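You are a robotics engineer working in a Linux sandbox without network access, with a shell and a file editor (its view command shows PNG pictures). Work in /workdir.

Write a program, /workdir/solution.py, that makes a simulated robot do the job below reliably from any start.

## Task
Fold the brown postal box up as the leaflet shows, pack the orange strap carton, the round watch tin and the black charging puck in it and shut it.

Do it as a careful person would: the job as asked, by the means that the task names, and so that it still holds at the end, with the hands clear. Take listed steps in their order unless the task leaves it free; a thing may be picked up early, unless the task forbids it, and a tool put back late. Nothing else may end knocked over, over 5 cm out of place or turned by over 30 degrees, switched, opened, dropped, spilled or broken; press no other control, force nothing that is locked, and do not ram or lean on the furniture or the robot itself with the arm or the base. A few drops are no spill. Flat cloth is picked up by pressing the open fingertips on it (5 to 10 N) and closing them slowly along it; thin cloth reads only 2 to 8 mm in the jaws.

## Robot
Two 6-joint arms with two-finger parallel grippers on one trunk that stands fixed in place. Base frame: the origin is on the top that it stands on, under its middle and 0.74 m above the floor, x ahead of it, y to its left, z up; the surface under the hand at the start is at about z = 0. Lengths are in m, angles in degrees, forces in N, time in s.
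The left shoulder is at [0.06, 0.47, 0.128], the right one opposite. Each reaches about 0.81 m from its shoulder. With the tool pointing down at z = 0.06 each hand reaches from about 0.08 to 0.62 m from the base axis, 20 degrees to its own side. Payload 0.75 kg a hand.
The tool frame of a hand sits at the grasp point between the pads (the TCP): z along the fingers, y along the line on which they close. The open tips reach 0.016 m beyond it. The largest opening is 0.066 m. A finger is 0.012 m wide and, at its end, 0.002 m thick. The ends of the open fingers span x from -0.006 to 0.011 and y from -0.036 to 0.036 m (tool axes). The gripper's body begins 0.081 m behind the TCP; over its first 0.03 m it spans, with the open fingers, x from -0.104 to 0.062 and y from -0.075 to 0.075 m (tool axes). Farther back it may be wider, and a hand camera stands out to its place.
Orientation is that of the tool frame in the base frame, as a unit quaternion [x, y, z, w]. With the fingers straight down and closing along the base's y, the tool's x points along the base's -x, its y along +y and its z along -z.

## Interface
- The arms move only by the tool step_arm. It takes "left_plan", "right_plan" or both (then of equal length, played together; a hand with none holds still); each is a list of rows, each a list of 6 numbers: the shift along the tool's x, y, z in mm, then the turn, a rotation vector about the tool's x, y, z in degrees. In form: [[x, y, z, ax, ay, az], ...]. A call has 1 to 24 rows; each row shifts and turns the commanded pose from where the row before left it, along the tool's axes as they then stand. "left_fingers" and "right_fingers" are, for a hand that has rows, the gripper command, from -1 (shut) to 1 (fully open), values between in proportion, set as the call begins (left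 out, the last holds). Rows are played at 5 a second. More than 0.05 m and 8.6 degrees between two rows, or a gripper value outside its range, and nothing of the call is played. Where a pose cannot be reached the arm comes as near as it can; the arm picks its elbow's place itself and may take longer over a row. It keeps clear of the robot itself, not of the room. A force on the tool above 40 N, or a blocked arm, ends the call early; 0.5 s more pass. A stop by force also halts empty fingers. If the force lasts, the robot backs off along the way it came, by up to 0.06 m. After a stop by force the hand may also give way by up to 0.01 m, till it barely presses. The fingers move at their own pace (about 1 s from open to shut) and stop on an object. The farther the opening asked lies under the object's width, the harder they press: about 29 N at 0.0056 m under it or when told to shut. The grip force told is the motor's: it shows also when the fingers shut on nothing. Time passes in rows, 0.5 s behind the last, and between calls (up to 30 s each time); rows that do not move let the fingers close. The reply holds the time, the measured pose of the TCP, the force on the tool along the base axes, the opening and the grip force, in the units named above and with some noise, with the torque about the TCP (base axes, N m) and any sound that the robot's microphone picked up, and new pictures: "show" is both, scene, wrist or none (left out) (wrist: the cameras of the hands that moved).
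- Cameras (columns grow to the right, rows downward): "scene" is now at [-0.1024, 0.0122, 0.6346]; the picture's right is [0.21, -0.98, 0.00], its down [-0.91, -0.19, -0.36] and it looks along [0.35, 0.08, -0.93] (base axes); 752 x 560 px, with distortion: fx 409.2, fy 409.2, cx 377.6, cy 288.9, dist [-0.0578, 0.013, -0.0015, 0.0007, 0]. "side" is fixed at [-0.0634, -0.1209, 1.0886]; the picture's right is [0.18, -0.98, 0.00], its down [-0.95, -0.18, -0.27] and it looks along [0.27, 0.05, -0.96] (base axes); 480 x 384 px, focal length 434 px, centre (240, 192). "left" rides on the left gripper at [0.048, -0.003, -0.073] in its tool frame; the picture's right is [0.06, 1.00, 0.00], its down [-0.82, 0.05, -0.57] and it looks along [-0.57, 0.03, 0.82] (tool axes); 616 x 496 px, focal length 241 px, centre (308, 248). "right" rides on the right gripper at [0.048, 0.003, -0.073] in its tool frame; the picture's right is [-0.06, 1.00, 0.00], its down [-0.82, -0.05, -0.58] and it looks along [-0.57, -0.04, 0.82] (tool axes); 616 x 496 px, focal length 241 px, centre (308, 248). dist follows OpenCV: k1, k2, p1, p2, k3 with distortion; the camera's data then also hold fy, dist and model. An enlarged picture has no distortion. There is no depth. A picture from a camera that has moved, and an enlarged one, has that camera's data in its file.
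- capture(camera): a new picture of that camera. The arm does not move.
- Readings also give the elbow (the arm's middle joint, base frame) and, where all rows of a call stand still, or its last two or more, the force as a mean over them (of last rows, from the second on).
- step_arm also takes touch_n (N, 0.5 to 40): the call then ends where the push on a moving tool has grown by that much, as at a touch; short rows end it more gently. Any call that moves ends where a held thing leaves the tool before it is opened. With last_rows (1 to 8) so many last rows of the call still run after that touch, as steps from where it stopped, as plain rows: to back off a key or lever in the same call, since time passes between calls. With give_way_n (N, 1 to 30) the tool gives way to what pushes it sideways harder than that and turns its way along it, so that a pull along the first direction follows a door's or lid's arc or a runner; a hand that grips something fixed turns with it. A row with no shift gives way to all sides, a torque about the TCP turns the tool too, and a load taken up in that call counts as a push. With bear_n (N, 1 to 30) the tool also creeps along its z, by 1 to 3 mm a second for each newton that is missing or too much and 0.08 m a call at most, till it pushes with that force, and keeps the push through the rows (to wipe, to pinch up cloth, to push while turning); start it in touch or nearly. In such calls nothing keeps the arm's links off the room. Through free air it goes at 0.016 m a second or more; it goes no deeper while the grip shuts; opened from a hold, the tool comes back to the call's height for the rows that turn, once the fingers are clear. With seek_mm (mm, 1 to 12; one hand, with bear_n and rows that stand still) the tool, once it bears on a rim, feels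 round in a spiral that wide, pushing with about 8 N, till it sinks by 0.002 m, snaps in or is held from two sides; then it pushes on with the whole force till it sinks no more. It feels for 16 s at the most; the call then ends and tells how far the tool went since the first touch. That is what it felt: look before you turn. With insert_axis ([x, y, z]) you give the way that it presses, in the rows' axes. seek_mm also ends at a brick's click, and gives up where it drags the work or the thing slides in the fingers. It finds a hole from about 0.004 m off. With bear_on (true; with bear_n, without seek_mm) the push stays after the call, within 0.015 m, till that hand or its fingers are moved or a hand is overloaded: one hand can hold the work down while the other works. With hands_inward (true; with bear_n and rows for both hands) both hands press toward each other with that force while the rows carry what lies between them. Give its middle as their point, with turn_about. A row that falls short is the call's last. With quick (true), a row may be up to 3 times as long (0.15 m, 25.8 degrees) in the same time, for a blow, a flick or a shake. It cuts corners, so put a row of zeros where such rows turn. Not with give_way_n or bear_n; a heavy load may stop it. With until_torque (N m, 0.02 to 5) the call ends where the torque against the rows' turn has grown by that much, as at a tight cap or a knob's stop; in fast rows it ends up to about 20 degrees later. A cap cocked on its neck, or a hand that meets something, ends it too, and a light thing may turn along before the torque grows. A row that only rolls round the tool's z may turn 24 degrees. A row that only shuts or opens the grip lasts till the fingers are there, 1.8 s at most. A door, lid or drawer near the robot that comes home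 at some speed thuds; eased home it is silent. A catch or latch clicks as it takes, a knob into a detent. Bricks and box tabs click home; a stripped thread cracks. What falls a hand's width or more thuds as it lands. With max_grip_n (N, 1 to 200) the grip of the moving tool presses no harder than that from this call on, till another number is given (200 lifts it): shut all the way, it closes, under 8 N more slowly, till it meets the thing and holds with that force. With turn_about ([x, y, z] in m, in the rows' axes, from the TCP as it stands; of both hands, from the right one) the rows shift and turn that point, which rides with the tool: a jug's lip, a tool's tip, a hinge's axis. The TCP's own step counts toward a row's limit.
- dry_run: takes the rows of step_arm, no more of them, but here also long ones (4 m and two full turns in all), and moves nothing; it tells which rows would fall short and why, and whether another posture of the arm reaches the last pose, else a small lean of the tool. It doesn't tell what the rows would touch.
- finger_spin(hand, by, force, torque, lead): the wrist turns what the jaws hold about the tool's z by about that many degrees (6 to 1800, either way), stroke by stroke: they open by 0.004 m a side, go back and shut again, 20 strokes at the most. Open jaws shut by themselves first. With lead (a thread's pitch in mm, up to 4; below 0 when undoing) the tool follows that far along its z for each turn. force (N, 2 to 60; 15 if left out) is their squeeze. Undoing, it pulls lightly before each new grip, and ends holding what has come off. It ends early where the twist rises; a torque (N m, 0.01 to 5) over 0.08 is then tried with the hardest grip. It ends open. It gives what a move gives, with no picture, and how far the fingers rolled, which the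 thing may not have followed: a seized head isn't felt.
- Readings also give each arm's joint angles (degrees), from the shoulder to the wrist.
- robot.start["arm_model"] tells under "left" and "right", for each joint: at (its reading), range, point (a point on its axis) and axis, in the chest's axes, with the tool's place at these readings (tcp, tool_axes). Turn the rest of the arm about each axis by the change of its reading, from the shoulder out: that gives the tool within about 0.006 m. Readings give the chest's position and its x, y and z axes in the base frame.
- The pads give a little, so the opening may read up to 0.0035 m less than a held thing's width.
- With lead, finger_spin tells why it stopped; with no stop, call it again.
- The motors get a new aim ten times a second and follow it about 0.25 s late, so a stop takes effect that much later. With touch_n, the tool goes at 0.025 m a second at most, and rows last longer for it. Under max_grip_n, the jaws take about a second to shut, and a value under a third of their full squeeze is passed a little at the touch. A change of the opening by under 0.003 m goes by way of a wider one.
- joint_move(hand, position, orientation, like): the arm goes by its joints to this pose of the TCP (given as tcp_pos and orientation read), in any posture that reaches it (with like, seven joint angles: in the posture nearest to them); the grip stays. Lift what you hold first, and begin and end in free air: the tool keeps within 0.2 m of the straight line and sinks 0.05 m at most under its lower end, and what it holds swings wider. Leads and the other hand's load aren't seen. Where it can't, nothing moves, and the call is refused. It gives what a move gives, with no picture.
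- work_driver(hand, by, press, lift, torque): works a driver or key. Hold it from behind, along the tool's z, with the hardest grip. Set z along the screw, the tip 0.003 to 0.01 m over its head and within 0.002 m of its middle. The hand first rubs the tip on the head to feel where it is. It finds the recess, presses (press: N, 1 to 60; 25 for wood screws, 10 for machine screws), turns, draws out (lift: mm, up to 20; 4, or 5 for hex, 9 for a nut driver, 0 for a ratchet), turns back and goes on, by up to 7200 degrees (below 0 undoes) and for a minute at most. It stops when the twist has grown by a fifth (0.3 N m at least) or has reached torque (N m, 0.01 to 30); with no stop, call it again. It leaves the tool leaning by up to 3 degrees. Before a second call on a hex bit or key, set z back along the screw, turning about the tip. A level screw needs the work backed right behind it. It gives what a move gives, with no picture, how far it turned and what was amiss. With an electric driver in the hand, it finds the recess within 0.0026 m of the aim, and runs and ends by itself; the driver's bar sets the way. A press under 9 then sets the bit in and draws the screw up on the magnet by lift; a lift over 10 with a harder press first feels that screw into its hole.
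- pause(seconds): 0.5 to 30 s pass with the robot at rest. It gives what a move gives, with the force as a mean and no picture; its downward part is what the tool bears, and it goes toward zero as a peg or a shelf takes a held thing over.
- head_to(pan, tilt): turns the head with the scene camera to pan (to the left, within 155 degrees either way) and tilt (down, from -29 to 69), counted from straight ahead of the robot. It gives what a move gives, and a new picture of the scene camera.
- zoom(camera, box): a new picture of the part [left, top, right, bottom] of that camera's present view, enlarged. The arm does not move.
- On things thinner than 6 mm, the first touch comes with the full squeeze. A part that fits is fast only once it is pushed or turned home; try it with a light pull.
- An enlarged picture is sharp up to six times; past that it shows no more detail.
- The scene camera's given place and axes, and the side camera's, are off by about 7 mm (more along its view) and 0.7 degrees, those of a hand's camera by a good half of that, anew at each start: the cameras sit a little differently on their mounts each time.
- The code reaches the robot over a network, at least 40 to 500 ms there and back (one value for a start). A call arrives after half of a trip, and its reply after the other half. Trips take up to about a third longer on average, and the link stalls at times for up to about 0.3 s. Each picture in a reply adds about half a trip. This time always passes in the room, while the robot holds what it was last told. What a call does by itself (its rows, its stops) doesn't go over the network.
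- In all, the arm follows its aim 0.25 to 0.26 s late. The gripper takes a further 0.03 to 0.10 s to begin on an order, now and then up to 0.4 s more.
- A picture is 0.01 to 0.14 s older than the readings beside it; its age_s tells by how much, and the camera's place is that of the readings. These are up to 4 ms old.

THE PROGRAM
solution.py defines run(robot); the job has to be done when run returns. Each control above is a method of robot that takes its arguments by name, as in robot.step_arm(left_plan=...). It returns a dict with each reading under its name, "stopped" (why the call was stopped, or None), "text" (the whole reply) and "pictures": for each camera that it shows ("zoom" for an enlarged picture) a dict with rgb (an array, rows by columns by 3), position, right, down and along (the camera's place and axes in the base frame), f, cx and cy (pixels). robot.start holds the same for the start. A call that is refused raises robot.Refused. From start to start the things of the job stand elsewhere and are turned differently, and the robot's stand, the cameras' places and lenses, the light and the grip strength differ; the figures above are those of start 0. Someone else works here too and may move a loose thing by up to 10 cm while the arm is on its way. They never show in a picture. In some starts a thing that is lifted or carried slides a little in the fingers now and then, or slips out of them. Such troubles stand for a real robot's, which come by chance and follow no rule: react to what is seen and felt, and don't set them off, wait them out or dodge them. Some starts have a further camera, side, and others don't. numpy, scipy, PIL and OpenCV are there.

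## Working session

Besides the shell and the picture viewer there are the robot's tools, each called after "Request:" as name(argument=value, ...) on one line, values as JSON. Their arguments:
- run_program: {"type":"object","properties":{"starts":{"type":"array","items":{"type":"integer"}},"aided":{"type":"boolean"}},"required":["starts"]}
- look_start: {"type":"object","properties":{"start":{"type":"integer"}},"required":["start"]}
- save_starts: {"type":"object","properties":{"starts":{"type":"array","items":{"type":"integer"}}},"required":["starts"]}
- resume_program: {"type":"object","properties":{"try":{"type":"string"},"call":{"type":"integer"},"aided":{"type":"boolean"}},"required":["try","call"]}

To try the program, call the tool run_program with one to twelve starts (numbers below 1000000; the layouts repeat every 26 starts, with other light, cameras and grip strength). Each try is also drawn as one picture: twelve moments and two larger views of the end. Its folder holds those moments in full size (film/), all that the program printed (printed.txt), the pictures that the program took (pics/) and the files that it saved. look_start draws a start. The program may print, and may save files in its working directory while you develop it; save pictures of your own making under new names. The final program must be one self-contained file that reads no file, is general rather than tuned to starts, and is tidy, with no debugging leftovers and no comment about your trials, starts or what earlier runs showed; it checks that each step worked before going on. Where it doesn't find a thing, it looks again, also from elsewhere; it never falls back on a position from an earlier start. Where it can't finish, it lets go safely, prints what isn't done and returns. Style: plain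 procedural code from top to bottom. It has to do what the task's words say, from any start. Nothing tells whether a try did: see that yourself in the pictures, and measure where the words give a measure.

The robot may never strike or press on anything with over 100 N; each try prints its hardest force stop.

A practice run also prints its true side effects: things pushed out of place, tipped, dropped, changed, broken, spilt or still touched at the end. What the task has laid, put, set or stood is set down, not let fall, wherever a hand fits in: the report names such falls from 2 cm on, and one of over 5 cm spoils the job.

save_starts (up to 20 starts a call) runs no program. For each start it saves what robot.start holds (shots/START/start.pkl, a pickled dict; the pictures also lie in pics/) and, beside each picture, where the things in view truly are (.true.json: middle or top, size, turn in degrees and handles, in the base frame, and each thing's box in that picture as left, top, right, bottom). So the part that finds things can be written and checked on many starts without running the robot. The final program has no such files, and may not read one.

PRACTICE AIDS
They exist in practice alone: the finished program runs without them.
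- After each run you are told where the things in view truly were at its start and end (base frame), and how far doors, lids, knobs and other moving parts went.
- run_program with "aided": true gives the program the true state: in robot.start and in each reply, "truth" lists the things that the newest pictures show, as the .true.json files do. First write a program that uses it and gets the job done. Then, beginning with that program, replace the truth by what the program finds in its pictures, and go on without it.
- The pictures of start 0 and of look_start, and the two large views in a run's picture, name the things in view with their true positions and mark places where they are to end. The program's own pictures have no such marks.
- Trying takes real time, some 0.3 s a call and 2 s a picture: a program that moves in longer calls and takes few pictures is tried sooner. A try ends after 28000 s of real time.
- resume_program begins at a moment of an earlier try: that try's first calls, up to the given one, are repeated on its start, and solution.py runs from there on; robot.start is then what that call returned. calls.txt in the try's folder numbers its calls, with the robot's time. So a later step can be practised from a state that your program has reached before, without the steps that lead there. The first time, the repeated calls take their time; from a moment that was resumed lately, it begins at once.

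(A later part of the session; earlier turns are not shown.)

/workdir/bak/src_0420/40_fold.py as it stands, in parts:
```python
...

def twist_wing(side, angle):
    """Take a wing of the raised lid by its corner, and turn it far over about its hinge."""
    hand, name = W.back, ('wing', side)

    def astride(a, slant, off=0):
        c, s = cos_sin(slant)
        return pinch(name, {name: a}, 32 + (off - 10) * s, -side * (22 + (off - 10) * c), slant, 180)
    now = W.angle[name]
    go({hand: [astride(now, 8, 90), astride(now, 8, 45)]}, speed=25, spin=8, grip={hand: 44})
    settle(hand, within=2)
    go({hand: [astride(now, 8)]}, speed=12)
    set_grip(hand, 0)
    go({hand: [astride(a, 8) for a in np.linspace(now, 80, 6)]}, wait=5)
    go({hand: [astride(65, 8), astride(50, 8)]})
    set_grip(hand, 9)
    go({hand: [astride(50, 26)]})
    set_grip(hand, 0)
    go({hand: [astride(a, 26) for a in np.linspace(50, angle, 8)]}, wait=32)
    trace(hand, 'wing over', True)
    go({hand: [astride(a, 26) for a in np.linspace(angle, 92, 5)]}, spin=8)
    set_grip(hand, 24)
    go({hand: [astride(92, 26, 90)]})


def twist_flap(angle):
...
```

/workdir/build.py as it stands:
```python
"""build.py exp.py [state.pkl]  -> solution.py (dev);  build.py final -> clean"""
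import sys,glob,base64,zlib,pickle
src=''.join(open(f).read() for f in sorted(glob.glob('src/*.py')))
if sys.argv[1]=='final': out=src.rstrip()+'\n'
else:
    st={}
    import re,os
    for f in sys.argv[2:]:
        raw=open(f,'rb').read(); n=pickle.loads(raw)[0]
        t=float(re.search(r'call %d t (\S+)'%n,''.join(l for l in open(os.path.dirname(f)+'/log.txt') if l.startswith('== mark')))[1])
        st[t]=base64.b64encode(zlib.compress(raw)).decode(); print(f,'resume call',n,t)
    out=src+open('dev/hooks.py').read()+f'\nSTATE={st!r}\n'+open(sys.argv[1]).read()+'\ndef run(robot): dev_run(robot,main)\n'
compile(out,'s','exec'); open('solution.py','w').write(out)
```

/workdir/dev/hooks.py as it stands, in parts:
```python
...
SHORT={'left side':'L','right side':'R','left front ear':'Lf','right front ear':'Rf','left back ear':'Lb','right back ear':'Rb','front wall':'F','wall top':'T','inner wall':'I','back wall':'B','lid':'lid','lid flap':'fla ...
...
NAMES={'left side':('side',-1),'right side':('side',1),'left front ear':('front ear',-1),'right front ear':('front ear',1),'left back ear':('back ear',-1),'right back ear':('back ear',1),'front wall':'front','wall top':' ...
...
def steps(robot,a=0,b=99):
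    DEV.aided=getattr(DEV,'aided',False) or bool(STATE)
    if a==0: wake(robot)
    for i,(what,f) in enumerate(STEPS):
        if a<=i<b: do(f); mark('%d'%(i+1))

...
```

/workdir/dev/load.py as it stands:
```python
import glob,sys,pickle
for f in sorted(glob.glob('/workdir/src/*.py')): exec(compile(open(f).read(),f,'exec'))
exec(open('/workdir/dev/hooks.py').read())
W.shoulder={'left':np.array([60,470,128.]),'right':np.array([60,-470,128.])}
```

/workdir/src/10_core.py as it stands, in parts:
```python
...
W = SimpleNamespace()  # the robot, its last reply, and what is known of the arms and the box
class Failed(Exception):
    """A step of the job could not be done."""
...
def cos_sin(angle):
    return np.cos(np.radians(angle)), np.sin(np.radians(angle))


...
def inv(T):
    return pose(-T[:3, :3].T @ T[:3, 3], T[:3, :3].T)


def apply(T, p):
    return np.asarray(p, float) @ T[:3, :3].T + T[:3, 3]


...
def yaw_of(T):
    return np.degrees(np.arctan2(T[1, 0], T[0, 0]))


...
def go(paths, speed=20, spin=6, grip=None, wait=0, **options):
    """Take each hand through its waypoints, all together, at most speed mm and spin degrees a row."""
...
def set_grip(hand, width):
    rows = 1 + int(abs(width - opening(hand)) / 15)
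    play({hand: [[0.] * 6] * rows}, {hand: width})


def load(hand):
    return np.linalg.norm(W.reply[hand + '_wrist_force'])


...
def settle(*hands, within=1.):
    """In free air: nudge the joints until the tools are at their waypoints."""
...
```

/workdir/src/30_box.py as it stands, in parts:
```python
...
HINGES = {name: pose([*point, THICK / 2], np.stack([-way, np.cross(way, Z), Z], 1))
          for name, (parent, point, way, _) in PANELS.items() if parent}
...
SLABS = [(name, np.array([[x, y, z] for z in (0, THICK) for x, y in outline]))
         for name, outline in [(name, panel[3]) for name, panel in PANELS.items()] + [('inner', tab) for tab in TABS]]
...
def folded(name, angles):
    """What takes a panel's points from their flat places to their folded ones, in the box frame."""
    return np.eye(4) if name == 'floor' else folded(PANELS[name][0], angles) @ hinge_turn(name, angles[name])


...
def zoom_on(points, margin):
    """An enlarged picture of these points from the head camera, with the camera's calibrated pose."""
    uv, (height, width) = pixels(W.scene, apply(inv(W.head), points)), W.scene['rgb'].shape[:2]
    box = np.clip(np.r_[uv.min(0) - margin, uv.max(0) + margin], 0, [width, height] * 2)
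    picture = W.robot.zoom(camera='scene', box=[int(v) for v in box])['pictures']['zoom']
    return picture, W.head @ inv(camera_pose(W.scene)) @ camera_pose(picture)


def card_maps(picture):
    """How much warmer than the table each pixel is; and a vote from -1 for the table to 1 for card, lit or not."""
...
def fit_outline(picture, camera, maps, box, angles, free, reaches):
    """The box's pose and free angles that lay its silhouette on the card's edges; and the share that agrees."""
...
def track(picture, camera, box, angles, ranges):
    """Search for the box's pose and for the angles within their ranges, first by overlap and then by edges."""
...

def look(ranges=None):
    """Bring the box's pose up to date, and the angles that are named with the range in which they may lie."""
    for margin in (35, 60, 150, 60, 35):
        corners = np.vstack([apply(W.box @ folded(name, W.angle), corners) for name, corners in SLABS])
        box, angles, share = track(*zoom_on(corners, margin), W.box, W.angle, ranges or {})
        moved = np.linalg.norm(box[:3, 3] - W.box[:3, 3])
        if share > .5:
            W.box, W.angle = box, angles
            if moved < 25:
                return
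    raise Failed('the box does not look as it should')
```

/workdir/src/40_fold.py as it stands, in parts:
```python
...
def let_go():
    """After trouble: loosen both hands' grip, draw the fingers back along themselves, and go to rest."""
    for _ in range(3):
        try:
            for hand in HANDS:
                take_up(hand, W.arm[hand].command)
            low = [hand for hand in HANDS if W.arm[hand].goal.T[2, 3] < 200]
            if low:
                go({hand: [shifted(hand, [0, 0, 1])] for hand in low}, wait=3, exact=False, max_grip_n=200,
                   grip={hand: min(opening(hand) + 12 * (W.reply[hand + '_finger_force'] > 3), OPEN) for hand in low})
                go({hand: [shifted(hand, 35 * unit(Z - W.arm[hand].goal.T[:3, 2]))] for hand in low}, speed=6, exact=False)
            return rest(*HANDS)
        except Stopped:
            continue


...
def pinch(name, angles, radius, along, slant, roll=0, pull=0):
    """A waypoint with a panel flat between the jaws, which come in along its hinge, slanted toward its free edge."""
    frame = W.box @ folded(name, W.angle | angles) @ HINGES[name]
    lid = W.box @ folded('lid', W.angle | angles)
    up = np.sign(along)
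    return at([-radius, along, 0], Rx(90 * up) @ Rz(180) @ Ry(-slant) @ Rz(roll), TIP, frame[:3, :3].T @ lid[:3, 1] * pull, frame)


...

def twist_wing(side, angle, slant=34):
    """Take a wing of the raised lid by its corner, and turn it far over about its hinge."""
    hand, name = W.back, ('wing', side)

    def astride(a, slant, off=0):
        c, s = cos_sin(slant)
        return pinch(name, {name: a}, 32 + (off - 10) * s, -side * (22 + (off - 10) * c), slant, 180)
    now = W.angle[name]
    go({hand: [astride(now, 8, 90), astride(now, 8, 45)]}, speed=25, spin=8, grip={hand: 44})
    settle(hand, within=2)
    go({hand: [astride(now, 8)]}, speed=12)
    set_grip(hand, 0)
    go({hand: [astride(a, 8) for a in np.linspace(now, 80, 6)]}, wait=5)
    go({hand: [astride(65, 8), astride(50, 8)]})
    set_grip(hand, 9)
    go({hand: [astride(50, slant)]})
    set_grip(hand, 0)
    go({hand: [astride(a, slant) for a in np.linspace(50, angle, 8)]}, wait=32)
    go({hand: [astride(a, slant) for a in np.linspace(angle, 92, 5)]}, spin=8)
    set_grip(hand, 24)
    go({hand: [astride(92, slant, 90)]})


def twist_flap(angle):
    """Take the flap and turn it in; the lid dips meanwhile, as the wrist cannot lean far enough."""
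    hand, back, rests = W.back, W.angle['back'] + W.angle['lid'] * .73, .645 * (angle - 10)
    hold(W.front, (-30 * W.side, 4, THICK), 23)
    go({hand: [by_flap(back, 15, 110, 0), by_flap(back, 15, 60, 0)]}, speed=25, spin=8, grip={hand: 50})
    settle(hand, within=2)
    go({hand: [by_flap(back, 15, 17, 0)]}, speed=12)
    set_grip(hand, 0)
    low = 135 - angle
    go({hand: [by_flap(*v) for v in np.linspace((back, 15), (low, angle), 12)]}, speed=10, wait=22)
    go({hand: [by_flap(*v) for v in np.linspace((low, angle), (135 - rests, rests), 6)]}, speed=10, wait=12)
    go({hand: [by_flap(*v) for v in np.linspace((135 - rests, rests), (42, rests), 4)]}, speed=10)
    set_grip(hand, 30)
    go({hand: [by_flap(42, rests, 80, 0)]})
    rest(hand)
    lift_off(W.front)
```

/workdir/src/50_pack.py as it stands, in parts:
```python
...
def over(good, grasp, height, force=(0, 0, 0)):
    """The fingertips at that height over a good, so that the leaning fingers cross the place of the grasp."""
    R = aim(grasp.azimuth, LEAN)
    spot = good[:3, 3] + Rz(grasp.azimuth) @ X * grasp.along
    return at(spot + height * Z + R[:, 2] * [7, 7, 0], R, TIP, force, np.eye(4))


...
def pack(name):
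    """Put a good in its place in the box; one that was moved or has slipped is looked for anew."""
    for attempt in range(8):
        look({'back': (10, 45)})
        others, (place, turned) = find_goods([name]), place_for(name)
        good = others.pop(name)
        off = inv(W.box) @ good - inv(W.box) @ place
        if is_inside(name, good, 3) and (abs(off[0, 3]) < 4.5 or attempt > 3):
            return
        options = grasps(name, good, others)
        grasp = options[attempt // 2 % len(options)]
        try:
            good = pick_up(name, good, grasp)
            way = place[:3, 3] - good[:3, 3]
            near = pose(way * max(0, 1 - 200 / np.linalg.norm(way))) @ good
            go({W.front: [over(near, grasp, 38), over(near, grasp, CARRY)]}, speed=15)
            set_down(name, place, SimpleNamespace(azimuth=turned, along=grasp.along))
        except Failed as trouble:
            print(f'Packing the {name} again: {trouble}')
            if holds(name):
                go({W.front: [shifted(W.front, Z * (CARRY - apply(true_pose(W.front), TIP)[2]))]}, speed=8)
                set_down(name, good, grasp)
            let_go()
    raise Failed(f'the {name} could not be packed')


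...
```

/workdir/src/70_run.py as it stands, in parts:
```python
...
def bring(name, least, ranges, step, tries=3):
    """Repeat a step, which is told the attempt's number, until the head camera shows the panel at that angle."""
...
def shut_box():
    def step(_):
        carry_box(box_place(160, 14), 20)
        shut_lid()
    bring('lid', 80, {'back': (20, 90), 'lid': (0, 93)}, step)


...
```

```bash
cd /workdir; python3 - <<'E'
p='src/70_run.py'; s=open(p).read()
s=s.replace("bring('lid', 80,","bring('lid', 84,")
open(p,'w').write(s)
p='src/40_fold.py'; s=open(p).read()
s=s.replace("""        except Stopped:
            continue
""","""        except (Stopped, W.robot.Refused):
            continue
""")
old=s[s.index("def twist_wing"):s.index("def twist_flap")]
new='''def twist_wing(side, angle):
    """Take a wing of the raised lid by its corner and bend it up; then grip it more slanted, and turn it far over."""
    hand, name = W.back, ('wing', side)

    def astride(a, slant, off=0):
        c, s = cos_sin(slant)
        return pinch(name, {name: a}, 32 + (off - 10) * s, -side * (22 + (off - 10) * c), slant, 180)
    now = W.angle[name]
    go({hand: [astride(now, 8, 90), astride(now, 8, 45)]}, speed=25, spin=8, grip={hand: 44})
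    settle(hand, within=2)
    go({hand: [astride(now, 8)]}, speed=12)
    set_grip(hand, 0)
    go({hand: [astride(a, 8) for a in np.linspace(now, 80, 6)]}, wait=5)
    go({hand: [astride(65, 8), astride(50, 8)]})
    set_grip(hand, 9)
    go({hand: [astride(50, 34)]})
    set_grip(hand, 0)
    go({hand: [astride(a, 34) for a in np.linspace(50, angle, 8)]}, wait=32)
    go({hand: [astride(a, 34) for a in np.linspace(angle, 92, 5)]}, spin=8)
    set_grip(hand, 24)
    go({hand: [astride(92, 34, 90)]})


'''
s=s.replace(old,new)
open(p,'w').write(s)
E
grep -hE 'LOOK' runs/06[13]_start*/log.txt | awk '{split($5,a,","); if (a[1]*a[1]+a[2]*a[2]>225) print}' | cut -c1-90; echo; grep -h LOOK runs/06[13]_start*/log.txt | awk '$7<0.62{print $2,$7}' | tr '\n' ' '; echo; for d in runs/063_start*; do echo $d $(grep -c '> pry_up' $d/log.txt) $(grep '^>' $d/log.txt | awk '{print $2}' | grep -v 'pry_up\|carry\|pack' | uniq -c | awk '{printf "%s%s ", $2, ($1>1?"*"$1:"")}') ; done; cat > exp.py <<'E'
def main(robot):
    steps(robot)
E
python3 build.py exp.py
```

```text
LOOK t777 175,31,178 mv -11,-11,-2 sh 0.73 B=34 flap=12 | err 0,1,0.6 | true T=87 lid=-0 f
LOOK t884 176,27,178 mv -13,-10,-2 sh 0.72 B=34 flap=13 | err -1,1,0.3 | true T=86 I=93 B=
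LOOK t848 178,31,177 mv -14,-9,-2 sh 0.71 B=34 flap=12 | err 0,2,0.5 | true lid=-0 flap=11
LOOK t733 181,29,178 mv -14,-12,-2 sh 0.73 B=34 flap=12 | err -1,1,0.2 | true lid=0 flap=1
LOOK t749 176,27,178 mv -13,-8,-2 sh 0.72 B=35 flap=15 | err -1,1,-0.4 | true T=85 I=94 B=
LOOK t74 152,-82,173 mv -17,-0,-7 sh 0.71  
LOOK t194 156,-78,178 mv 32,-3,1 sh 0.75  
LOOK t778 177,28,178 mv -12,-10,-2 sh 0.75 B=34 flap=13 
LOOK t162 144,77,3 mv -45,-3,-0 sh 0.72  
LOOK t761 177,28,177 mv -14,-7,-3 sh 0.73 B=34 flap=12 
LOOK t825 177,35,178 mv -13,-10,-2 sh 0.71 B=35 flap=12 

t667 0.58 t752 0.61 t873 0.58 t1128 0.52 t1128 0.53 t1170 0.52 t1170 0.55 t1066 0.61 t1066 0.60 t1106 0.57 t1106 0.57 t565 0.60 t639 0.57 t1067 0.58 t1067 0.58 t1134 0.15 t176 0.60 t1185 0.60 t1185 0.59 t1235 0.56 t1235 0.59 t851 0.60 t962 0.54 t962 0.56 t997 0.52 t997 0.50 t1047 0.22 t855 0.57 t140 0.61 t1215 0.56 t1215 0.59 t1056 0.60 t1100 0.57 t865 0.61 t1142 0.59 t1189 0.58 t1189 0.53 
runs/063_start52 5 crease let_go crease twist_ear*2 raise_front curl_top roll_in seat_tabs twist_ear*2 raise_back twist_wing*2 twist_flap shut_lid
runs/063_start53 5 crease*2 twist_ear*2 raise_front curl_top roll_in seat_tabs twist_ear*2 raise_back twist_wing*2 twist_flap shut_lid
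runs/063_start56 5 crease*2 twist_ear*2 raise_front curl_top roll_in seat_tabs twist_ear*2 raise_back twist_wing*2 twist_flap shut_lid
runs/063_start57 5 crease*2 twist_ear*2 raise_front curl_top roll_in seat_tabs twist_ear*2 raise_back twist_wing*2 twist_flap shut_lid let_go
runs/063_start58 5 crease let_go crease twist_ear*2 raise_front curl_top roll_in*2 seat_tabs twist_ear*2 raise_back twist_wing*2 twist_flap shut_lid
runs/063_start59 5 crease*2 twist_ear*2 raise_front curl_top roll_in seat_tabs twist_ear*2 raise_back twist_wing*2 twist_flap shut_lid
runs/063_start60 9 crease*2 twist_ear*2 raise_front curl_top roll_in seat_tabs twist_ear*2 let_go raise_back twist_wing*2 twist_flap shut_lid
runs/063_start61 5 crease*2 twist_ear*2 raise_front curl_top roll_in seat_tabs twist_ear*2 raise_back twist_wing*2 twist_flap shut_lid
runs/063_start62 7 crease*2 twist_ear*2 raise_front curl_top roll_in seat_tabs twist_ear*2 raise_back twist_wing*2 twist_flap let_go shut_lid
runs/063_start63 5 crease*2 twist_ear*2 let_go raise_front curl_top roll_in seat_tabs twist_ear*2 raise_back twist_wing*2 twist_flap shut_lid
runs/063_start65 5 crease*2 twist_ear*2 raise_front curl_top roll_in seat_tabs twist_ear*2 raise_back twist_wing*2 twist_flap shut_lid
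runs/063_start66 6 crease*2 twist_ear*2 raise_front curl_top roll_in seat_tabs twist_ear*2 raise_back twist_wing*2 twist_flap shut_lid
```

```bash
cd /workdir; grep -A12 '> curl_top' runs/063_start58/log.txt | grep -v STOP | cut -c1-140; cat > dev/t_low.py <<'E'
exec(open('/workdir/dev/load.py').read())
for d in sys.argv[1:]:
    for r in pickle.load(open(d+'/shots.pkl','rb')):
        if 'fit' not in r or not .3<r['fit'][2]<.63 or int(r['tag'][1:])>900: continue
        p,cam=r['p'],r['cam']; box,ang,s0=r['fit']; maps=card_maps(p)
        b,a,s=fit_outline(p,cam,maps,box,ang,list(HINGES),(8,5,3)); D=inv(box)@b
        print(d[5:],r['tag'],list(r['ranges']),'%.2f -> %.2f'%(s0,s),D[:2,3],'%.1f'%yaw_of(D),*['%s %.0f->%.0f'%(SHORT[n],ang[k],a[k]) for n,k in NAMES.items() if abs(a[k]-ang[k])>2.5])
E
python3 dev/t_low.py runs/06[13]_start*
```

```text
> curl_top call 206
LOOK t484 190,98,1 mv -1,7,-0 sh 0.79 F=7 T=64 
> roll_in call 223
LOOK t554 189,100,1 mv -1,1,0 sh 0.63 F=53 
> roll_in call 256
LOOK t620 189,103,1 mv 0,3,0 sh 0.71 F=90 
> seat_tabs call 289
   HEARD click, click call 294
061_start28 t599 [] 0.63 -> 0.80 [-0.3  1.9] 0.2 L 89->92 R 89->85 B 0->-6 lid 0->7 Lw 0->3 Rw 0->4
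061_start38 t639 ['front'] 0.62 -> 0.71 [-0.3  1.4] 0.1 R 89->86 B 0->-6 lid 0->7 Rw 0->4
061_start38 t667 [] 0.58 -> 0.67 [-0.2  0.9] -0.0 L 89->92 B 0->-4 lid 0->6 Rw 0->5
061_start38 t752 [('back ear', -1), ('back ear', 1)] 0.61 -> 0.52 [-0.4  0.8] 0.1 L 89->92 R 89->72 Lb 86->92 lid 0->3
061_start43 t873 [] 0.58 -> 0.78 [1.  0.2] 0.5 R 89->147 Lb 86->93 lid 0->-4 flap 12->15
061_start44 t100 [('side', -1)] 0.62 -> 0.68 [-0.1 -0.1] -0.1 R 0->-4 Lf 0->6 Rb 0->9 I 0->5
061_start44 t129 [('side', -1)] 0.63 -> 0.66 [ 0.3 -0.1] -0.1 Rb 0->5 I 0->3 Rw 0->3
061_start48 t543 ['front'] 0.62 -> 0.71 [-0.2  1.2] 0.1 R 89->84 B 0->-6 lid 0->7 Lw 0->3 Rw 0->4
061_start48 t565 [] 0.60 -> 0.70 [-0.3  1.7] 0.1 R 89->83 B 0->-6 lid 0->8 Lw 0->3 Rw 0->3
061_start48 t639 [('back ear', -1), ('back ear', 1)] 0.57 -> 0.73 [-0.2  1.4] 0.2 L 89->92 R 89->75 Lb 86->92
061_start49 t141 [('side', -1)] 0.62 -> 0.63 [-0.1 -0.1] -0.1 R 0->-4 Lf 0->6 Rb 0->7 I 0->5
061_start49 t176 [('side', -1)] 0.60 -> 0.70 [ 0.4 -0. ] 0.0 Rb 0->3 I 0->4
061_start50 t851 [] 0.60 -> 0.80 [-0.1 -0.1] 0.4 R 89->93 Lb 86->94
063_start58 t855 [] 0.57 -> 0.79 [-0.9  0.3] -0.5 L 89->148 Rb 87->92 lid 0->-4
063_start59 t767 [] 0.63 -> 0.80 [0.8 0.4] 0.5 R 89->145 B 35->38 lid 0->-6 flap 12->15
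063_start60 t140 [('side', -1)] 0.61 -> 0.68 [ 0.1 -0.4] -0.1 Rb 0->3 F 0->-3 T 0->18 I 0->-11
063_start60 t230 [('side', -1)] 0.63 -> 0.69 [ 0.2 -0.2] -0.1 Rb 0->3 T 0->3
063_start61 t645 [('back ear', -1), ('back ear', 1)] 0.62 -> 0.68 [-0.   0.4] 0.1 L 89->92 R 89->95 Lb 87->93
063_start65 t865 [] 0.61 -> 0.83 [ 0.8 -0.1] 0.5 R 89->148 Lb 87->93 lid -1->-5
```

```bash
cd /workdir; python3 - <<'E'
p='src/50_pack.py'; s=open(p).read()
s=s.replace("look({'back': (10, 45)})","look()")
open(p,'w').write(s)
p='src/30_box.py'; s=open(p).read()
old=s[s.index("def look(ranges=None):"):]
new='''def look(ranges=None):
    """Bring the box's pose up to date, and the angles that are named with the range in which they may lie."""
    if not ranges:  # a raised back wall sags a little at every jolt
        ranges = {'back': (W.angle['back'] - 12, W.angle['back'] + 12)} if W.angle['back'] > 15 else {}
    for margin, least in (35, .5), (60, .5), (150, .5), (60, .43), (35, .43):
        corners = np.vstack([apply(W.box @ folded(name, W.angle), corners) for name, corners in SLABS])
        box, angles, share = track(*zoom_on(corners, margin), W.box, W.angle, ranges)
        moved = np.linalg.norm(box[:3, 3] - W.box[:3, 3])
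        if share > least:
            W.box, W.angle = box, angles
            if moved < 25:
                return
    raise Failed('the box does not look as it should')
'''
s=s.replace(old,new)
open(p,'w').write(s)
E
python3 build.py exp.py
```

```text
(no output)
```

Request:
run_program(starts=[54,55,64,67,68,69,71,72,74,76,83,84])

```text
start 54: the program ran to its end; ended at 1147 s after 517 calls; force stops 0; side effects: none; picture: runs/065_start54/film.png
truly, at the start (base frame, m): brown postal box middle [0.17, 0.017, 0.002], turned -178.0 degrees; orange strap carton middle [0.225, 0.329, 0.013], turned 174.0 degrees; brown postal box inside top [0.17, 0.015, 0.003], turned -178.0 degrees; round watch tin middle [0.214, 0.254, 0.014], turned 171.0 degrees; black charging puck middle [0.235, 0.4, 0.013], turned 171.0 degrees; goods tray middle [0.225, 0.329, 0.006], turned 171.0 degrees; brown postal box lid flap middle [0.181, -0.255, 0.002], turned to 0.0 degrees (shut 90.0, open 0.0); brown postal box left lid wing middle [0.278, -0.168, 0.002], turned to 0.0 degrees (shut 90.0, open 0.0); brown postal box lid middle [0.177, -0.169, 0.002], turned to 0.0 degrees (shut 90.0, open 0.0); postal box leaflet middle [0.415, -0.057, 0.133], turned -84.0 degrees; brown postal box inner wall middle [0.164, 0.167, 0.002], turned to 0.0 degrees (shut 90.0, open 0.0); brown postal box left front ear middle [0.276, 0.119, 0.002], turned to -0.0 degrees (shut 90.0, open 0.0); brown postal box wall top middle [0.165, 0.14, 0.002], turned to -0.0 degrees (shut 90.0, open 0.0)
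truly, at the end (base frame, m): brown postal box middle [0.16, 0.011, 0.002], turned -178.0 degrees; orange strap carton middle [0.154, 0.01, 0.012], turned 92.0 degrees; brown postal box inside top [0.16, 0.009, 0.003], turned -178.0 degrees; round watch tin middle [0.203, 0.006, 0.013], turned -131.0 degrees; black charging puck middle [0.113, 0.004, 0.012], turned -131.0 degrees; goods tray middle [0.225, 0.329, 0.006], turned 172.0 degrees; brown postal box wall top middle [0.158, 0.079, 0.05], turned to 87.5 degrees (shut 90.0, open 0.0); brown postal box left front ear middle [0.215, 0.081, 0.026], turned to 89.6 degrees (shut 90.0, open 0.0); brown postal box front wall middle [0.157, 0.082, 0.026], turned to 89.4 degrees (shut 90.0, open 0.0); brown postal box inner wall middle [0.158, 0.075, 0.026], turned to 91.6 degrees (shut 90.0, open 0.0); brown postal box lid flap middle [0.158, 0.072, 0.03], turned to 89.3 degrees (shut 90.0, open 0.0); brown postal box right front ear middle [0.1, 0.077, 0.026], turned to 89.6 degrees (shut 90.0, open 0.0); brown postal box left back ear middle [0.221, -0.056, 0.026], turned to 89.5 degrees (shut 90.0, open 0.0); brown postal box back wall middle [0.162, -0.061, 0.026], turned to 89.3 degrees (shut 90.0, open 0.0); postal box leaflet middle [0.431, -0.056, 0.133], turned -87.0 degrees; brown postal box right back ear middle [0.102, -0.06, 0.026], turned to 89.5 degrees (shut 90.0, open 0.0)
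truly, parts that move: brown postal box lid flap turns from 90 (shut) to 0 (open) degrees: 0 at the start, -45.8 to 118.5 on the way, 89.3 at the end; brown postal box left lid wing turns from 90 (shut) to 0 (open) degrees: 0 at the start, 0 to 151.5 on the way, 89.8 at the end; brown postal box lid turns from 90 (shut) to 0 (open) degrees: 0 at the start, -11.2 to 90.7 on the way, 90.7 at the end; brown postal box inner wall turns from 90 (shut) to 0 (open) degrees: 0 at the start, -0.4 to 108.1 on the way, 91.6 at the end; brown postal box left front ear turns from 90 (shut) to 0 (open) degrees: -0 at the start, -6.3 to 145.7 on the way, 89.6 at the end; brown postal box wall top turns from 90 (shut) to 0 (open) degrees: -0 at the start, -0.3 to 95.7 on the way, 87.5 at the end; brown postal box right lid wing turns from 90 (shut) to 0 (open) degrees: 0 at the start, -0.7 to 148.2 on the way, 87.8 at the end; brown postal box front wall turns from 90 (shut) to 0 (open) degrees: -0 at the start, -0.2 to 90.4 on the way, 89.4 at the end
== mark 10 call 517 t 1147.3

start 55: the program ran to its end; ended at 1092 s after 507 calls; force stops 0; side effects: none; picture: runs/065_start55/film.png
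truly, at the start (base frame, m): brown postal box middle [0.176, -0.099, 0.002], turned -176.0 degrees; orange strap carton middle [0.183, 0.29, 0.013], turned -73.0 degrees; brown postal box inside top [0.176, -0.101, 0.003], turned -176.0 degrees; round watch tin middle [0.257, 0.308, 0.014], turned -76.0 degrees; black charging puck middle [0.113, 0.273, 0.013], turned -76.0 degrees; brown postal box left front ear middle [0.279, 0.006, 0.002], turned to -0.0 degrees (shut 90.0, open 0.0); postal box leaflet middle [0.416, -0.119, 0.133], turned -92.0 degrees; brown postal box left side middle [0.286, -0.091, 0.002], turned to 0.0 degrees (shut 90.0, open 0.0); brown postal box front wall middle [0.168, -0.003, 0.002], turned to -0.0 degrees (shut 90.0, open 0.0); brown postal box wall top middle [0.166, 0.024, 0.002], turned to -0.0 degrees (shut 90.0, open 0.0); brown postal box inner wall middle [0.164, 0.051, 0.002], turned to 0.0 degrees (shut 90.0, open 0.0); brown postal box left back ear middle [0.293, -0.186, 0.002], turned to 0.0 degrees (shut 90.0, open 0.0); brown postal box back wall middle [0.183, -0.194, 0.002], turned to -0.0 degrees (shut 90.0, open 0.0); brown postal box right front ear middle [0.058, -0.01, 0.002], turned to -0.0 degrees (shut 90.0, open 0.0); brown postal box right side middle [0.065, -0.107, 0.002], turned to 0.0 degrees (shut 90.0, open 0.0); goods tray middle [0.183, 0.29, 0.006], turned -76.0 degrees
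truly, at the end (base frame, m): brown postal box middle [0.151, 0.015, 0.002], turned -179.0 degrees; orange strap carton middle [0.147, 0.016, 0.012], turned -89.0 degrees; brown postal box inside top [0.151, 0.013, 0.003], turned -179.0 degrees; round watch tin middle [0.193, 0.01, 0.013], turned -21.0 degrees; black charging puck middle [0.102, 0.008, 0.012], turned -17.0 degrees; goods tray middle [0.183, 0.29, 0.006], turned -76.0 degrees; postal box leaflet middle [0.426, -0.112, 0.133], turned -90.0 degrees; brown postal box wall top middle [0.15, 0.083, 0.05], turned to 87.8 degrees (shut 90.0, open 0.0); brown postal box left front ear middle [0.208, 0.084, 0.026], turned to 89.6 degrees (shut 90.0, open 0.0); brown postal box front wall middle [0.15, 0.087, 0.026], turned to 89.4 degrees (shut 90.0, open 0.0); brown postal box inner wall middle [0.15, 0.079, 0.026], turned to 91.4 degrees (shut 90.0, open 0.0); brown postal box lid flap middle [0.15, 0.075, 0.024], turned to 84.9 degrees (shut 90.0, open 0.0); brown postal box right front ear middle [0.093, 0.082, 0.026], turned to 89.6 degrees (shut 90.0, open 0.0); brown postal box left back ear middle [0.212, -0.053, 0.026], turned to 89.4 degrees (shut 90.0, open 0.0); brown postal box back wall middle [0.152, -0.058, 0.026], turned to 87.7 degrees (shut 90.0, open 0.0); brown postal box right back ear middle [0.093, -0.055, 0.026], turned to 89.4 degrees (shut 90.0, open 0.0)
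truly, parts that move: brown postal box left front ear turns from 90 (shut) to 0 (open) degrees: -0 at the start, -6.1 to 146.5 on the way, 89.6 at the end; brown postal box left side turns from 90 (shut) to 0 (open) degrees: 0 at the start, 0 to 138.9 on the way, 89.6 at the end; brown postal box front wall turns from 90 (shut) to 0 (open) degrees: -0 at the start, -0.2 to 91.4 on the way, 89.4 at the end; brown postal box wall top turns from 90 (shut) to 0 (open) degrees: -0 at the start, -0.2 to 93.4 on the way, 87.8 at the end; brown postal box inner wall turns from 90 (shut) to 0 (open) degrees: 0 at the start, -0.6 to 109.1 on the way, 91.4 at the end; brown postal box left back ear turns from 90 (shut) to 0 (open) degrees: 0 at the start, -6.3 to 147 on the way, 89.4 at the end; brown postal box back wall turns from 90 (shut) to 0 (open) degrees: -0 at the start, -2 to 90.5 on the way, 87.7 at the end; brown postal box right front ear turns from 90 (shut) to 0 (open) degrees: -0 at the start, -4.7 to 147.9 on the way, 89.6 at the end
== mark 10 call 507 t 1092.2

start 64: the program ran to its end; ended at 1088 s after 502 calls; force stops 0; side effects: none; picture: runs/065_start64/film.png
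truly, at the start (base frame, m): brown postal box middle [0.156, -0.047, 0.002], turned 177.0 degrees; orange strap carton middle [0.115, 0.276, 0.013], turned -77.0 degrees; brown postal box inside top [0.155, -0.049, 0.003], turned 177.0 degrees; round watch tin middle [0.19, 0.289, 0.014], turned -80.0 degrees; black charging puck middle [0.044, 0.264, 0.013], turned -80.0 degrees; brown postal box left lid wing middle [0.244, -0.242, 0.002], turned to 0.0 degrees (shut 90.0, open 0.0); brown postal box lid flap middle [0.139, -0.319, 0.002], turned to 0.0 degrees (shut 90.0, open 0.0); brown postal box lid middle [0.144, -0.233, 0.002], turned to 0.0 degrees (shut 90.0, open 0.0); brown postal box left back ear middle [0.26, -0.149, 0.002], turned to 0.0 degrees (shut 90.0, open 0.0); goods tray middle [0.115, 0.276, 0.006], turned -80.0 degrees
truly, at the end (base frame, m): brown postal box middle [0.151, 0.012, 0.002], turned 179.0 degrees; orange strap carton middle [0.146, 0.011, 0.012], turned -90.0 degrees; brown postal box inside top [0.151, 0.01, 0.003], turned 179.0 degrees; round watch tin middle [0.192, 0.007, 0.013], turned -25.0 degrees; black charging puck middle [0.104, 0.006, 0.012], turned -25.0 degrees; goods tray middle [0.115, 0.276, 0.006], turned -80.0 degrees; brown postal box wall top middle [0.152, 0.081, 0.05], turned to 89.2 degrees (shut 90.0, open 0.0); brown postal box left front ear middle [0.21, 0.08, 0.026], turned to 89.6 degrees (shut 90.0, open 0.0); brown postal box front wall middle [0.152, 0.084, 0.026], turned to 89.4 degrees (shut 90.0, open 0.0); brown postal box inner wall middle [0.152, 0.077, 0.026], turned to 89.9 degrees (shut 90.0, open 0.0); brown postal box lid flap middle [0.152, 0.072, 0.026], turned to 85.4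 degrees (shut 90.0, open 0.0); brown postal box right front ear middle [0.095, 0.081, 0.026], turned to 89.6 degrees (shut 90.0, open 0.0); brown postal box left back ear middle [0.21, -0.057, 0.026], turned to 89.4 degrees (shut 90.0, open 0.0); brown postal box back wall middle [0.151, -0.061, 0.026], turned to 87.5 degrees (shut 90.0, open 0.0); brown postal box right back ear middle [0.091, -0.056, 0.026], turned to 89.4 degrees (shut 90.0, open 0.0); brown postal box left side middle [0.238, 0.011, 0.026], turned to 89.5 degrees (shut 90.0, open 0.0)
truly, parts that move: brown postal box left lid wing turns from 90 (shut) to 0 (open) degrees: 0 at the start, 0 to 151.3 on the way, 89.5 at the end; brown postal box lid flap turns from 90 (shut) to 0 (open) degrees: 0 at the start, -45.3 to 118.7 on the way, 85.4 at the end; brown postal box lid turns from 90 (shut) to 0 (open) degrees: 0 at the start, -8.7 to 94.3 on the way, 94.3 at the end; brown postal box left back ear turns from 90 (shut) to 0 (open) degrees: 0 at the start, -5.7 to 147.2 on the way, 89.4 at the end; brown postal box right lid wing turns from 90 (shut) to 0 (open) degrees: 0 at the start, 0 to 150.3 on the way, 89 at the end; brown postal box back wall turns from 90 (shut) to 0 (open) degrees: -0 at the start, -1.6 to 90.6 on the way, 87.5 at the end; brown postal box inner wall turns from 90 (shut) to 0 (open) degrees: 0 at the start, -0.4 to 105 on the way, 89.9 at the end; brown postal box right back ear turns from 90 (shut) to 0 (open) degrees: 0 at the start, -4.6 to 147.5 on the way, 89.4 at the end
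== mark 10 call 502 t 1088.1

start 67: the program ran to its end; ended at 1187 s after 547 calls; force stops 0; side effects: none; picture: runs/065_start67/film.png
truly, at the start (base frame, m): brown postal box middle [0.178, -0.102, 0.002], turned 146.0 degrees; orange strap carton middle [0.172, 0.243, 0.013], turned -97.0 degrees; brown postal box inside top [0.177, -0.104, 0.003], turned 146.0 degrees; round watch tin middle [0.247, 0.23, 0.014], turned -100.0 degrees; black charging puck middle [0.101, 0.254, 0.013], turned -100.0 degrees; brown postal box inner wall middle [0.261, 0.023, 0.002], turned to 0.0 degrees (shut 90.0, open 0.0); brown postal box wall top middle [0.246, 0.0, 0.002], turned to -0.0 degrees (shut 90.0, open 0.0); brown postal box front wall middle [0.23, -0.022, 0.002], turned to -0.0 degrees (shut 90.0, open 0.0); brown postal box left front ear middle [0.323, -0.082, 0.002], turned to -0.0 degrees (shut 90.0, open 0.0); postal box leaflet middle [0.483, -0.093, 0.133], turned -99.0 degrees; brown postal box right front ear middle [0.139, 0.04, 0.002], turned to -0.0 degrees (shut 90.0, open 0.0); brown postal box left side middle [0.27, -0.163, 0.002], turned to 0.0 degrees (shut 90.0, open 0.0); brown postal box right side middle [0.085, -0.041, 0.002], turned to 0.0 degrees (shut 90.0, open 0.0); brown postal box back wall middle [0.125, -0.182, 0.002], turned to -0.0 degrees (shut 90.0, open 0.0); brown postal box left back ear middle [0.217, -0.243, 0.002], turned to 0.0 degrees (shut 90.0, open 0.0); goods tray middle [0.172, 0.243, 0.006], turned -100.0 degrees
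truly, at the end (base frame, m): brown postal box middle [0.159, 0.016, 0.002], turned -179.0 degrees; orange strap carton middle [0.155, 0.015, 0.012], turned -88.0 degrees; brown postal box inside top [0.159, 0.015, 0.003], turned -179.0 degrees; round watch tin middle [0.2, 0.011, 0.013], turned -44.0 degrees; black charging puck middle [0.113, 0.008, 0.012], turned -44.0 degrees; goods tray middle [0.172, 0.243, 0.006], turned -100.0 degrees; brown postal box wall top middle [0.157, 0.085, 0.05], turned to 89.8 degrees (shut 90.0, open 0.0); brown postal box left front ear middle [0.214, 0.086, 0.026], turned to 89.6 degrees (shut 90.0, open 0.0); brown postal box front wall middle [0.157, 0.088, 0.026], turned to 89.4 degrees (shut 90.0, open 0.0); brown postal box inner wall middle [0.157, 0.081, 0.026], turned to 89.4 degrees (shut 90.0, open 0.0); brown postal box lid flap middle [0.157, 0.076, 0.03], turned to 86.9 degrees (shut 90.0, open 0.0); brown postal box right front ear middle [0.1, 0.083, 0.025], turned to 89.6 degrees (shut 90.0, open 0.0); brown postal box left back ear middle [0.22, -0.051, 0.026], turned to 89.4 degrees (shut 90.0, open 0.0); brown postal box back wall middle [0.16, -0.056, 0.026], turned to 87.3 degrees (shut 90.0, open 0.0); postal box leaflet middle [0.483, -0.093, 0.133], turned -99.0 degrees; brown postal box right back ear middle [0.101, -0.054, 0.025], turned to 89.4 degrees (shut 90.0, open 0.0)
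truly, parts that move: brown postal box inner wall turns from 90 (shut) to 0 (open) degrees: 0 at the start, -0.1 to 110.5 on the way, 89.4 at the end; brown postal box wall top turns from 90 (shut) to 0 (open) degrees: -0 at the start, -0.3 to 92.2 on the way, 89.8 at the end; brown postal box front wall turns from 90 (shut) to 0 (open) degrees: -0 at the start, -0.3 to 90.9 on the way, 89.4 at the end; brown postal box left front ear turns from 90 (shut) to 0 (open) degrees: -0 at the start, -5.4 to 147.4 on the way, 89.6 at the end; brown postal box right front ear turns from 90 (shut) to 0 (open) degrees: -0 at the start, -3.3 to 147.9 on the way, 89.6 at the end; brown postal box left side turns from 90 (shut) to 0 (open) degrees: 0 at the start, 0 to 138.4 on the way, 89.6 at the end; brown postal box right side turns from 90 (shut) to 0 (open) degrees: 0 at the start, 0 to 137 on the way, 90.3 at the end; brown postal box back wall turns from 90 (shut) to 0 (open) degrees: -0 at the start, -0.9 to 90.5 on the way, 87.3 at the end
== mark 10 call 547 t 1186.7

start 68: the program ran to its end; ended at 1106 s after 515 calls; force stops 0; side effects: none; picture: runs/065_start68/film.png
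truly, at the start (base frame, m): brown postal box middle [0.211, -0.019, 0.002], turned 165.0 degrees; orange strap carton middle [0.063, 0.259, 0.013], turned 11.0 degrees; brown postal box inside top [0.211, -0.021, 0.003], turned 165.0 degrees; round watch tin middle [0.052, 0.334, 0.014], turned 8.0 degrees; black charging puck middle [0.074, 0.188, 0.013], turned 8.0 degrees; brown postal box left lid wing middle [0.259, -0.228, 0.002], turned to 0.0 degrees (shut 90.0, open 0.0); brown postal box lid flap middle [0.141, -0.282, 0.002], turned to 0.0 degrees (shut 90.0, open 0.0); brown postal box inner wall middle [0.25, 0.126, 0.002], turned to 0.0 degrees (shut 90.0, open 0.0); goods tray middle [0.063, 0.259, 0.006], turned 8.0 degrees; brown postal box left back ear middle [0.293, -0.139, 0.002], turned to 0.0 degrees (shut 90.0, open 0.0); brown postal box lid middle [0.163, -0.199, 0.002], turned to 0.0 degrees (shut 90.0, open 0.0); brown postal box wall top middle [0.243, 0.1, 0.002], turned to -0.0 degrees (shut 90.0, open 0.0); brown postal box front wall middle [0.236, 0.074, 0.002], turned to -0.0 degrees (shut 90.0, open 0.0)
truly, at the end (base frame, m): brown postal box middle [0.147, 0.021, 0.002], turned -180.0 degrees; orange strap carton middle [0.142, 0.021, 0.012], turned -90.0 degrees; brown postal box inside top [0.147, 0.019, 0.003], turned -180.0 degrees; round watch tin middle [0.191, 0.016, 0.013], turned 83.0 degrees; black charging puck middle [0.104, 0.015, 0.012], turned 64.0 degrees; goods tray middle [0.063, 0.259, 0.006], turned 8.0 degrees; brown postal box wall top middle [0.147, 0.089, 0.05], turned to 89.4 degrees (shut 90.0, open 0.0); brown postal box left front ear middle [0.205, 0.089, 0.026], turned to 89.6 degrees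 (shut 90.0, open 0.0); brown postal box front wall middle [0.147, 0.093, 0.026], turned to 89.4 degrees (shut 90.0, open 0.0); brown postal box inner wall middle [0.147, 0.086, 0.026], turned to 89.7 degrees (shut 90.0, open 0.0); brown postal box lid flap middle [0.147, 0.081, 0.026], turned to 85.3 degrees (shut 90.0, open 0.0); brown postal box right front ear middle [0.09, 0.089, 0.026], turned to 89.6 degrees (shut 90.0, open 0.0); brown postal box left back ear middle [0.207, -0.048, 0.026], turned to 89.4 degrees (shut 90.0, open 0.0); brown postal box back wall middle [0.147, -0.052, 0.026], turned to 87.5 degrees (shut 90.0, open 0.0); brown postal box right back ear middle [0.088, -0.048, 0.026], turned to 89.4 degrees (shut 90.0, open 0.0); brown postal box left side middle [0.234, 0.021, 0.026], turned to 89.5 degrees (shut 90.0, open 0.0)
truly, parts that move: brown postal box left lid wing turns from 90 (shut) to 0 (open) degrees: 0 at the start, 0 to 151.6 on the way, 89.7 at the end; brown postal box lid flap turns from 90 (shut) to 0 (open) degrees: 0 at the start, -45.9 to 118.4 on the way, 85.3 at the end; brown postal box inner wall turns from 90 (shut) to 0 (open) degrees: 0 at the start, -0.5 to 102.4 on the way, 89.7 at the end; brown postal box left back ear turns from 90 (shut) to 0 (open) degrees: 0 at the start, -6.7 to 147.5 on the way, 89.4 at the end; brown postal box lid turns from 90 (shut) to 0 (open) degrees: 0 at the start, -8.3 to 94.3 on the way, 94.3 at the end; brown postal box wall top turns from 90 (shut) to 0 (open) degrees: -0 at the start, -0.2 to 96.1 on the way, 89.4 at the end; brown postal box front wall turns from 90 (shut) to 0 (open) degrees: -0 at the start, -0.2 to 91.1 on the way, 89.4 at the end; brown postal box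 right lid wing turns from 90 (shut) to 0 (open) degrees: 0 at the start, 0 to 150.6 on the way, 89.1 at the end
== mark 10 call 515 t 1105.5

start 69: the program ran to its end; ended at 1103 s after 522 calls; force stops 0; side effects: none; picture: runs/065_start69/film.png
truly, at the start (base frame, m): brown postal box middle [0.164, -0.075, 0.002], turned 172.0 degrees; orange strap carton middle [0.292, 0.273, 0.013], turned -98.0 degrees; brown postal box inside top [0.164, -0.076, 0.003], turned 172.0 degrees; round watch tin middle [0.367, 0.258, 0.014], turned -101.0 degrees; black charging puck middle [0.222, 0.287, 0.013], turned -101.0 degrees; brown postal box left front ear middle [0.286, 0.007, 0.002], turned to -0.0 degrees (shut 90.0, open 0.0); brown postal box left side middle [0.274, -0.089, 0.002], turned to 0.0 degrees (shut 90.0, open 0.0); brown postal box front wall middle [0.177, 0.02, 0.002], turned to -0.0 degrees (shut 90.0, open 0.0); brown postal box wall top middle [0.18, 0.047, 0.002], turned to -0.0 degrees (shut 90.0, open 0.0); brown postal box inner wall middle [0.184, 0.074, 0.002], turned to 0.0 degrees (shut 90.0, open 0.0); postal box leaflet middle [0.442, -0.124, 0.133], turned -95.0 degrees; brown postal box left back ear middle [0.261, -0.184, 0.002], turned to 0.0 degrees (shut 90.0, open 0.0); brown postal box right front ear middle [0.067, 0.036, 0.002], turned to -0.0 degrees (shut 90.0, open 0.0); brown postal box back wall middle [0.151, -0.17, 0.002], turned to -0.0 degrees (shut 90.0, open 0.0); brown postal box right side middle [0.054, -0.06, 0.002], turned to 0.0 degrees (shut 90.0, open 0.0); goods tray middle [0.292, 0.273, 0.006], turned -101.0 degrees
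truly, at the end (base frame, m): brown postal box middle [0.149, 0.015, 0.002], turned 180.0 degrees; orange strap carton middle [0.142, 0.014, 0.012], turned -90.0 degrees; brown postal box inside top [0.149, 0.014, 0.003], turned 180.0 degrees; round watch tin middle [0.191, 0.011, 0.013], turned -47.0 degrees; black charging puck middle [0.1, 0.01, 0.012], turned -47.0 degrees; goods tray middle [0.292, 0.273, 0.006], turned -101.0 degrees; brown postal box wall top middle [0.149, 0.084, 0.049], turned to 91.4 degrees (shut 90.0, open 0.0); postal box leaflet middle [0.442, -0.124, 0.133], turned -95.0 degrees; brown postal box left front ear middle [0.206, 0.084, 0.026], turned to 89.6 degrees (shut 90.0, open 0.0); brown postal box front wall middle [0.149, 0.087, 0.026], turned to 89.4 degrees (shut 90.0, open 0.0); brown postal box inner wall middle [0.149, 0.08, 0.026], turned to 87.7 degrees (shut 90.0, open 0.0); brown postal box lid flap middle [0.149, 0.076, 0.027], turned to 85.9 degrees (shut 90.0, open 0.0); brown postal box right front ear middle [0.091, 0.084, 0.026], turned to 89.6 degrees (shut 90.0, open 0.0); brown postal box left back ear middle [0.208, -0.053, 0.026], turned to 89.4 degrees (shut 90.0, open 0.0); brown postal box back wall middle [0.149, -0.057, 0.026], turned to 87.4 degrees (shut 90.0, open 0.0); brown postal box right back ear middle [0.089, -0.053, 0.026], turned to 89.4 degrees (shut 90.0, open 0.0)
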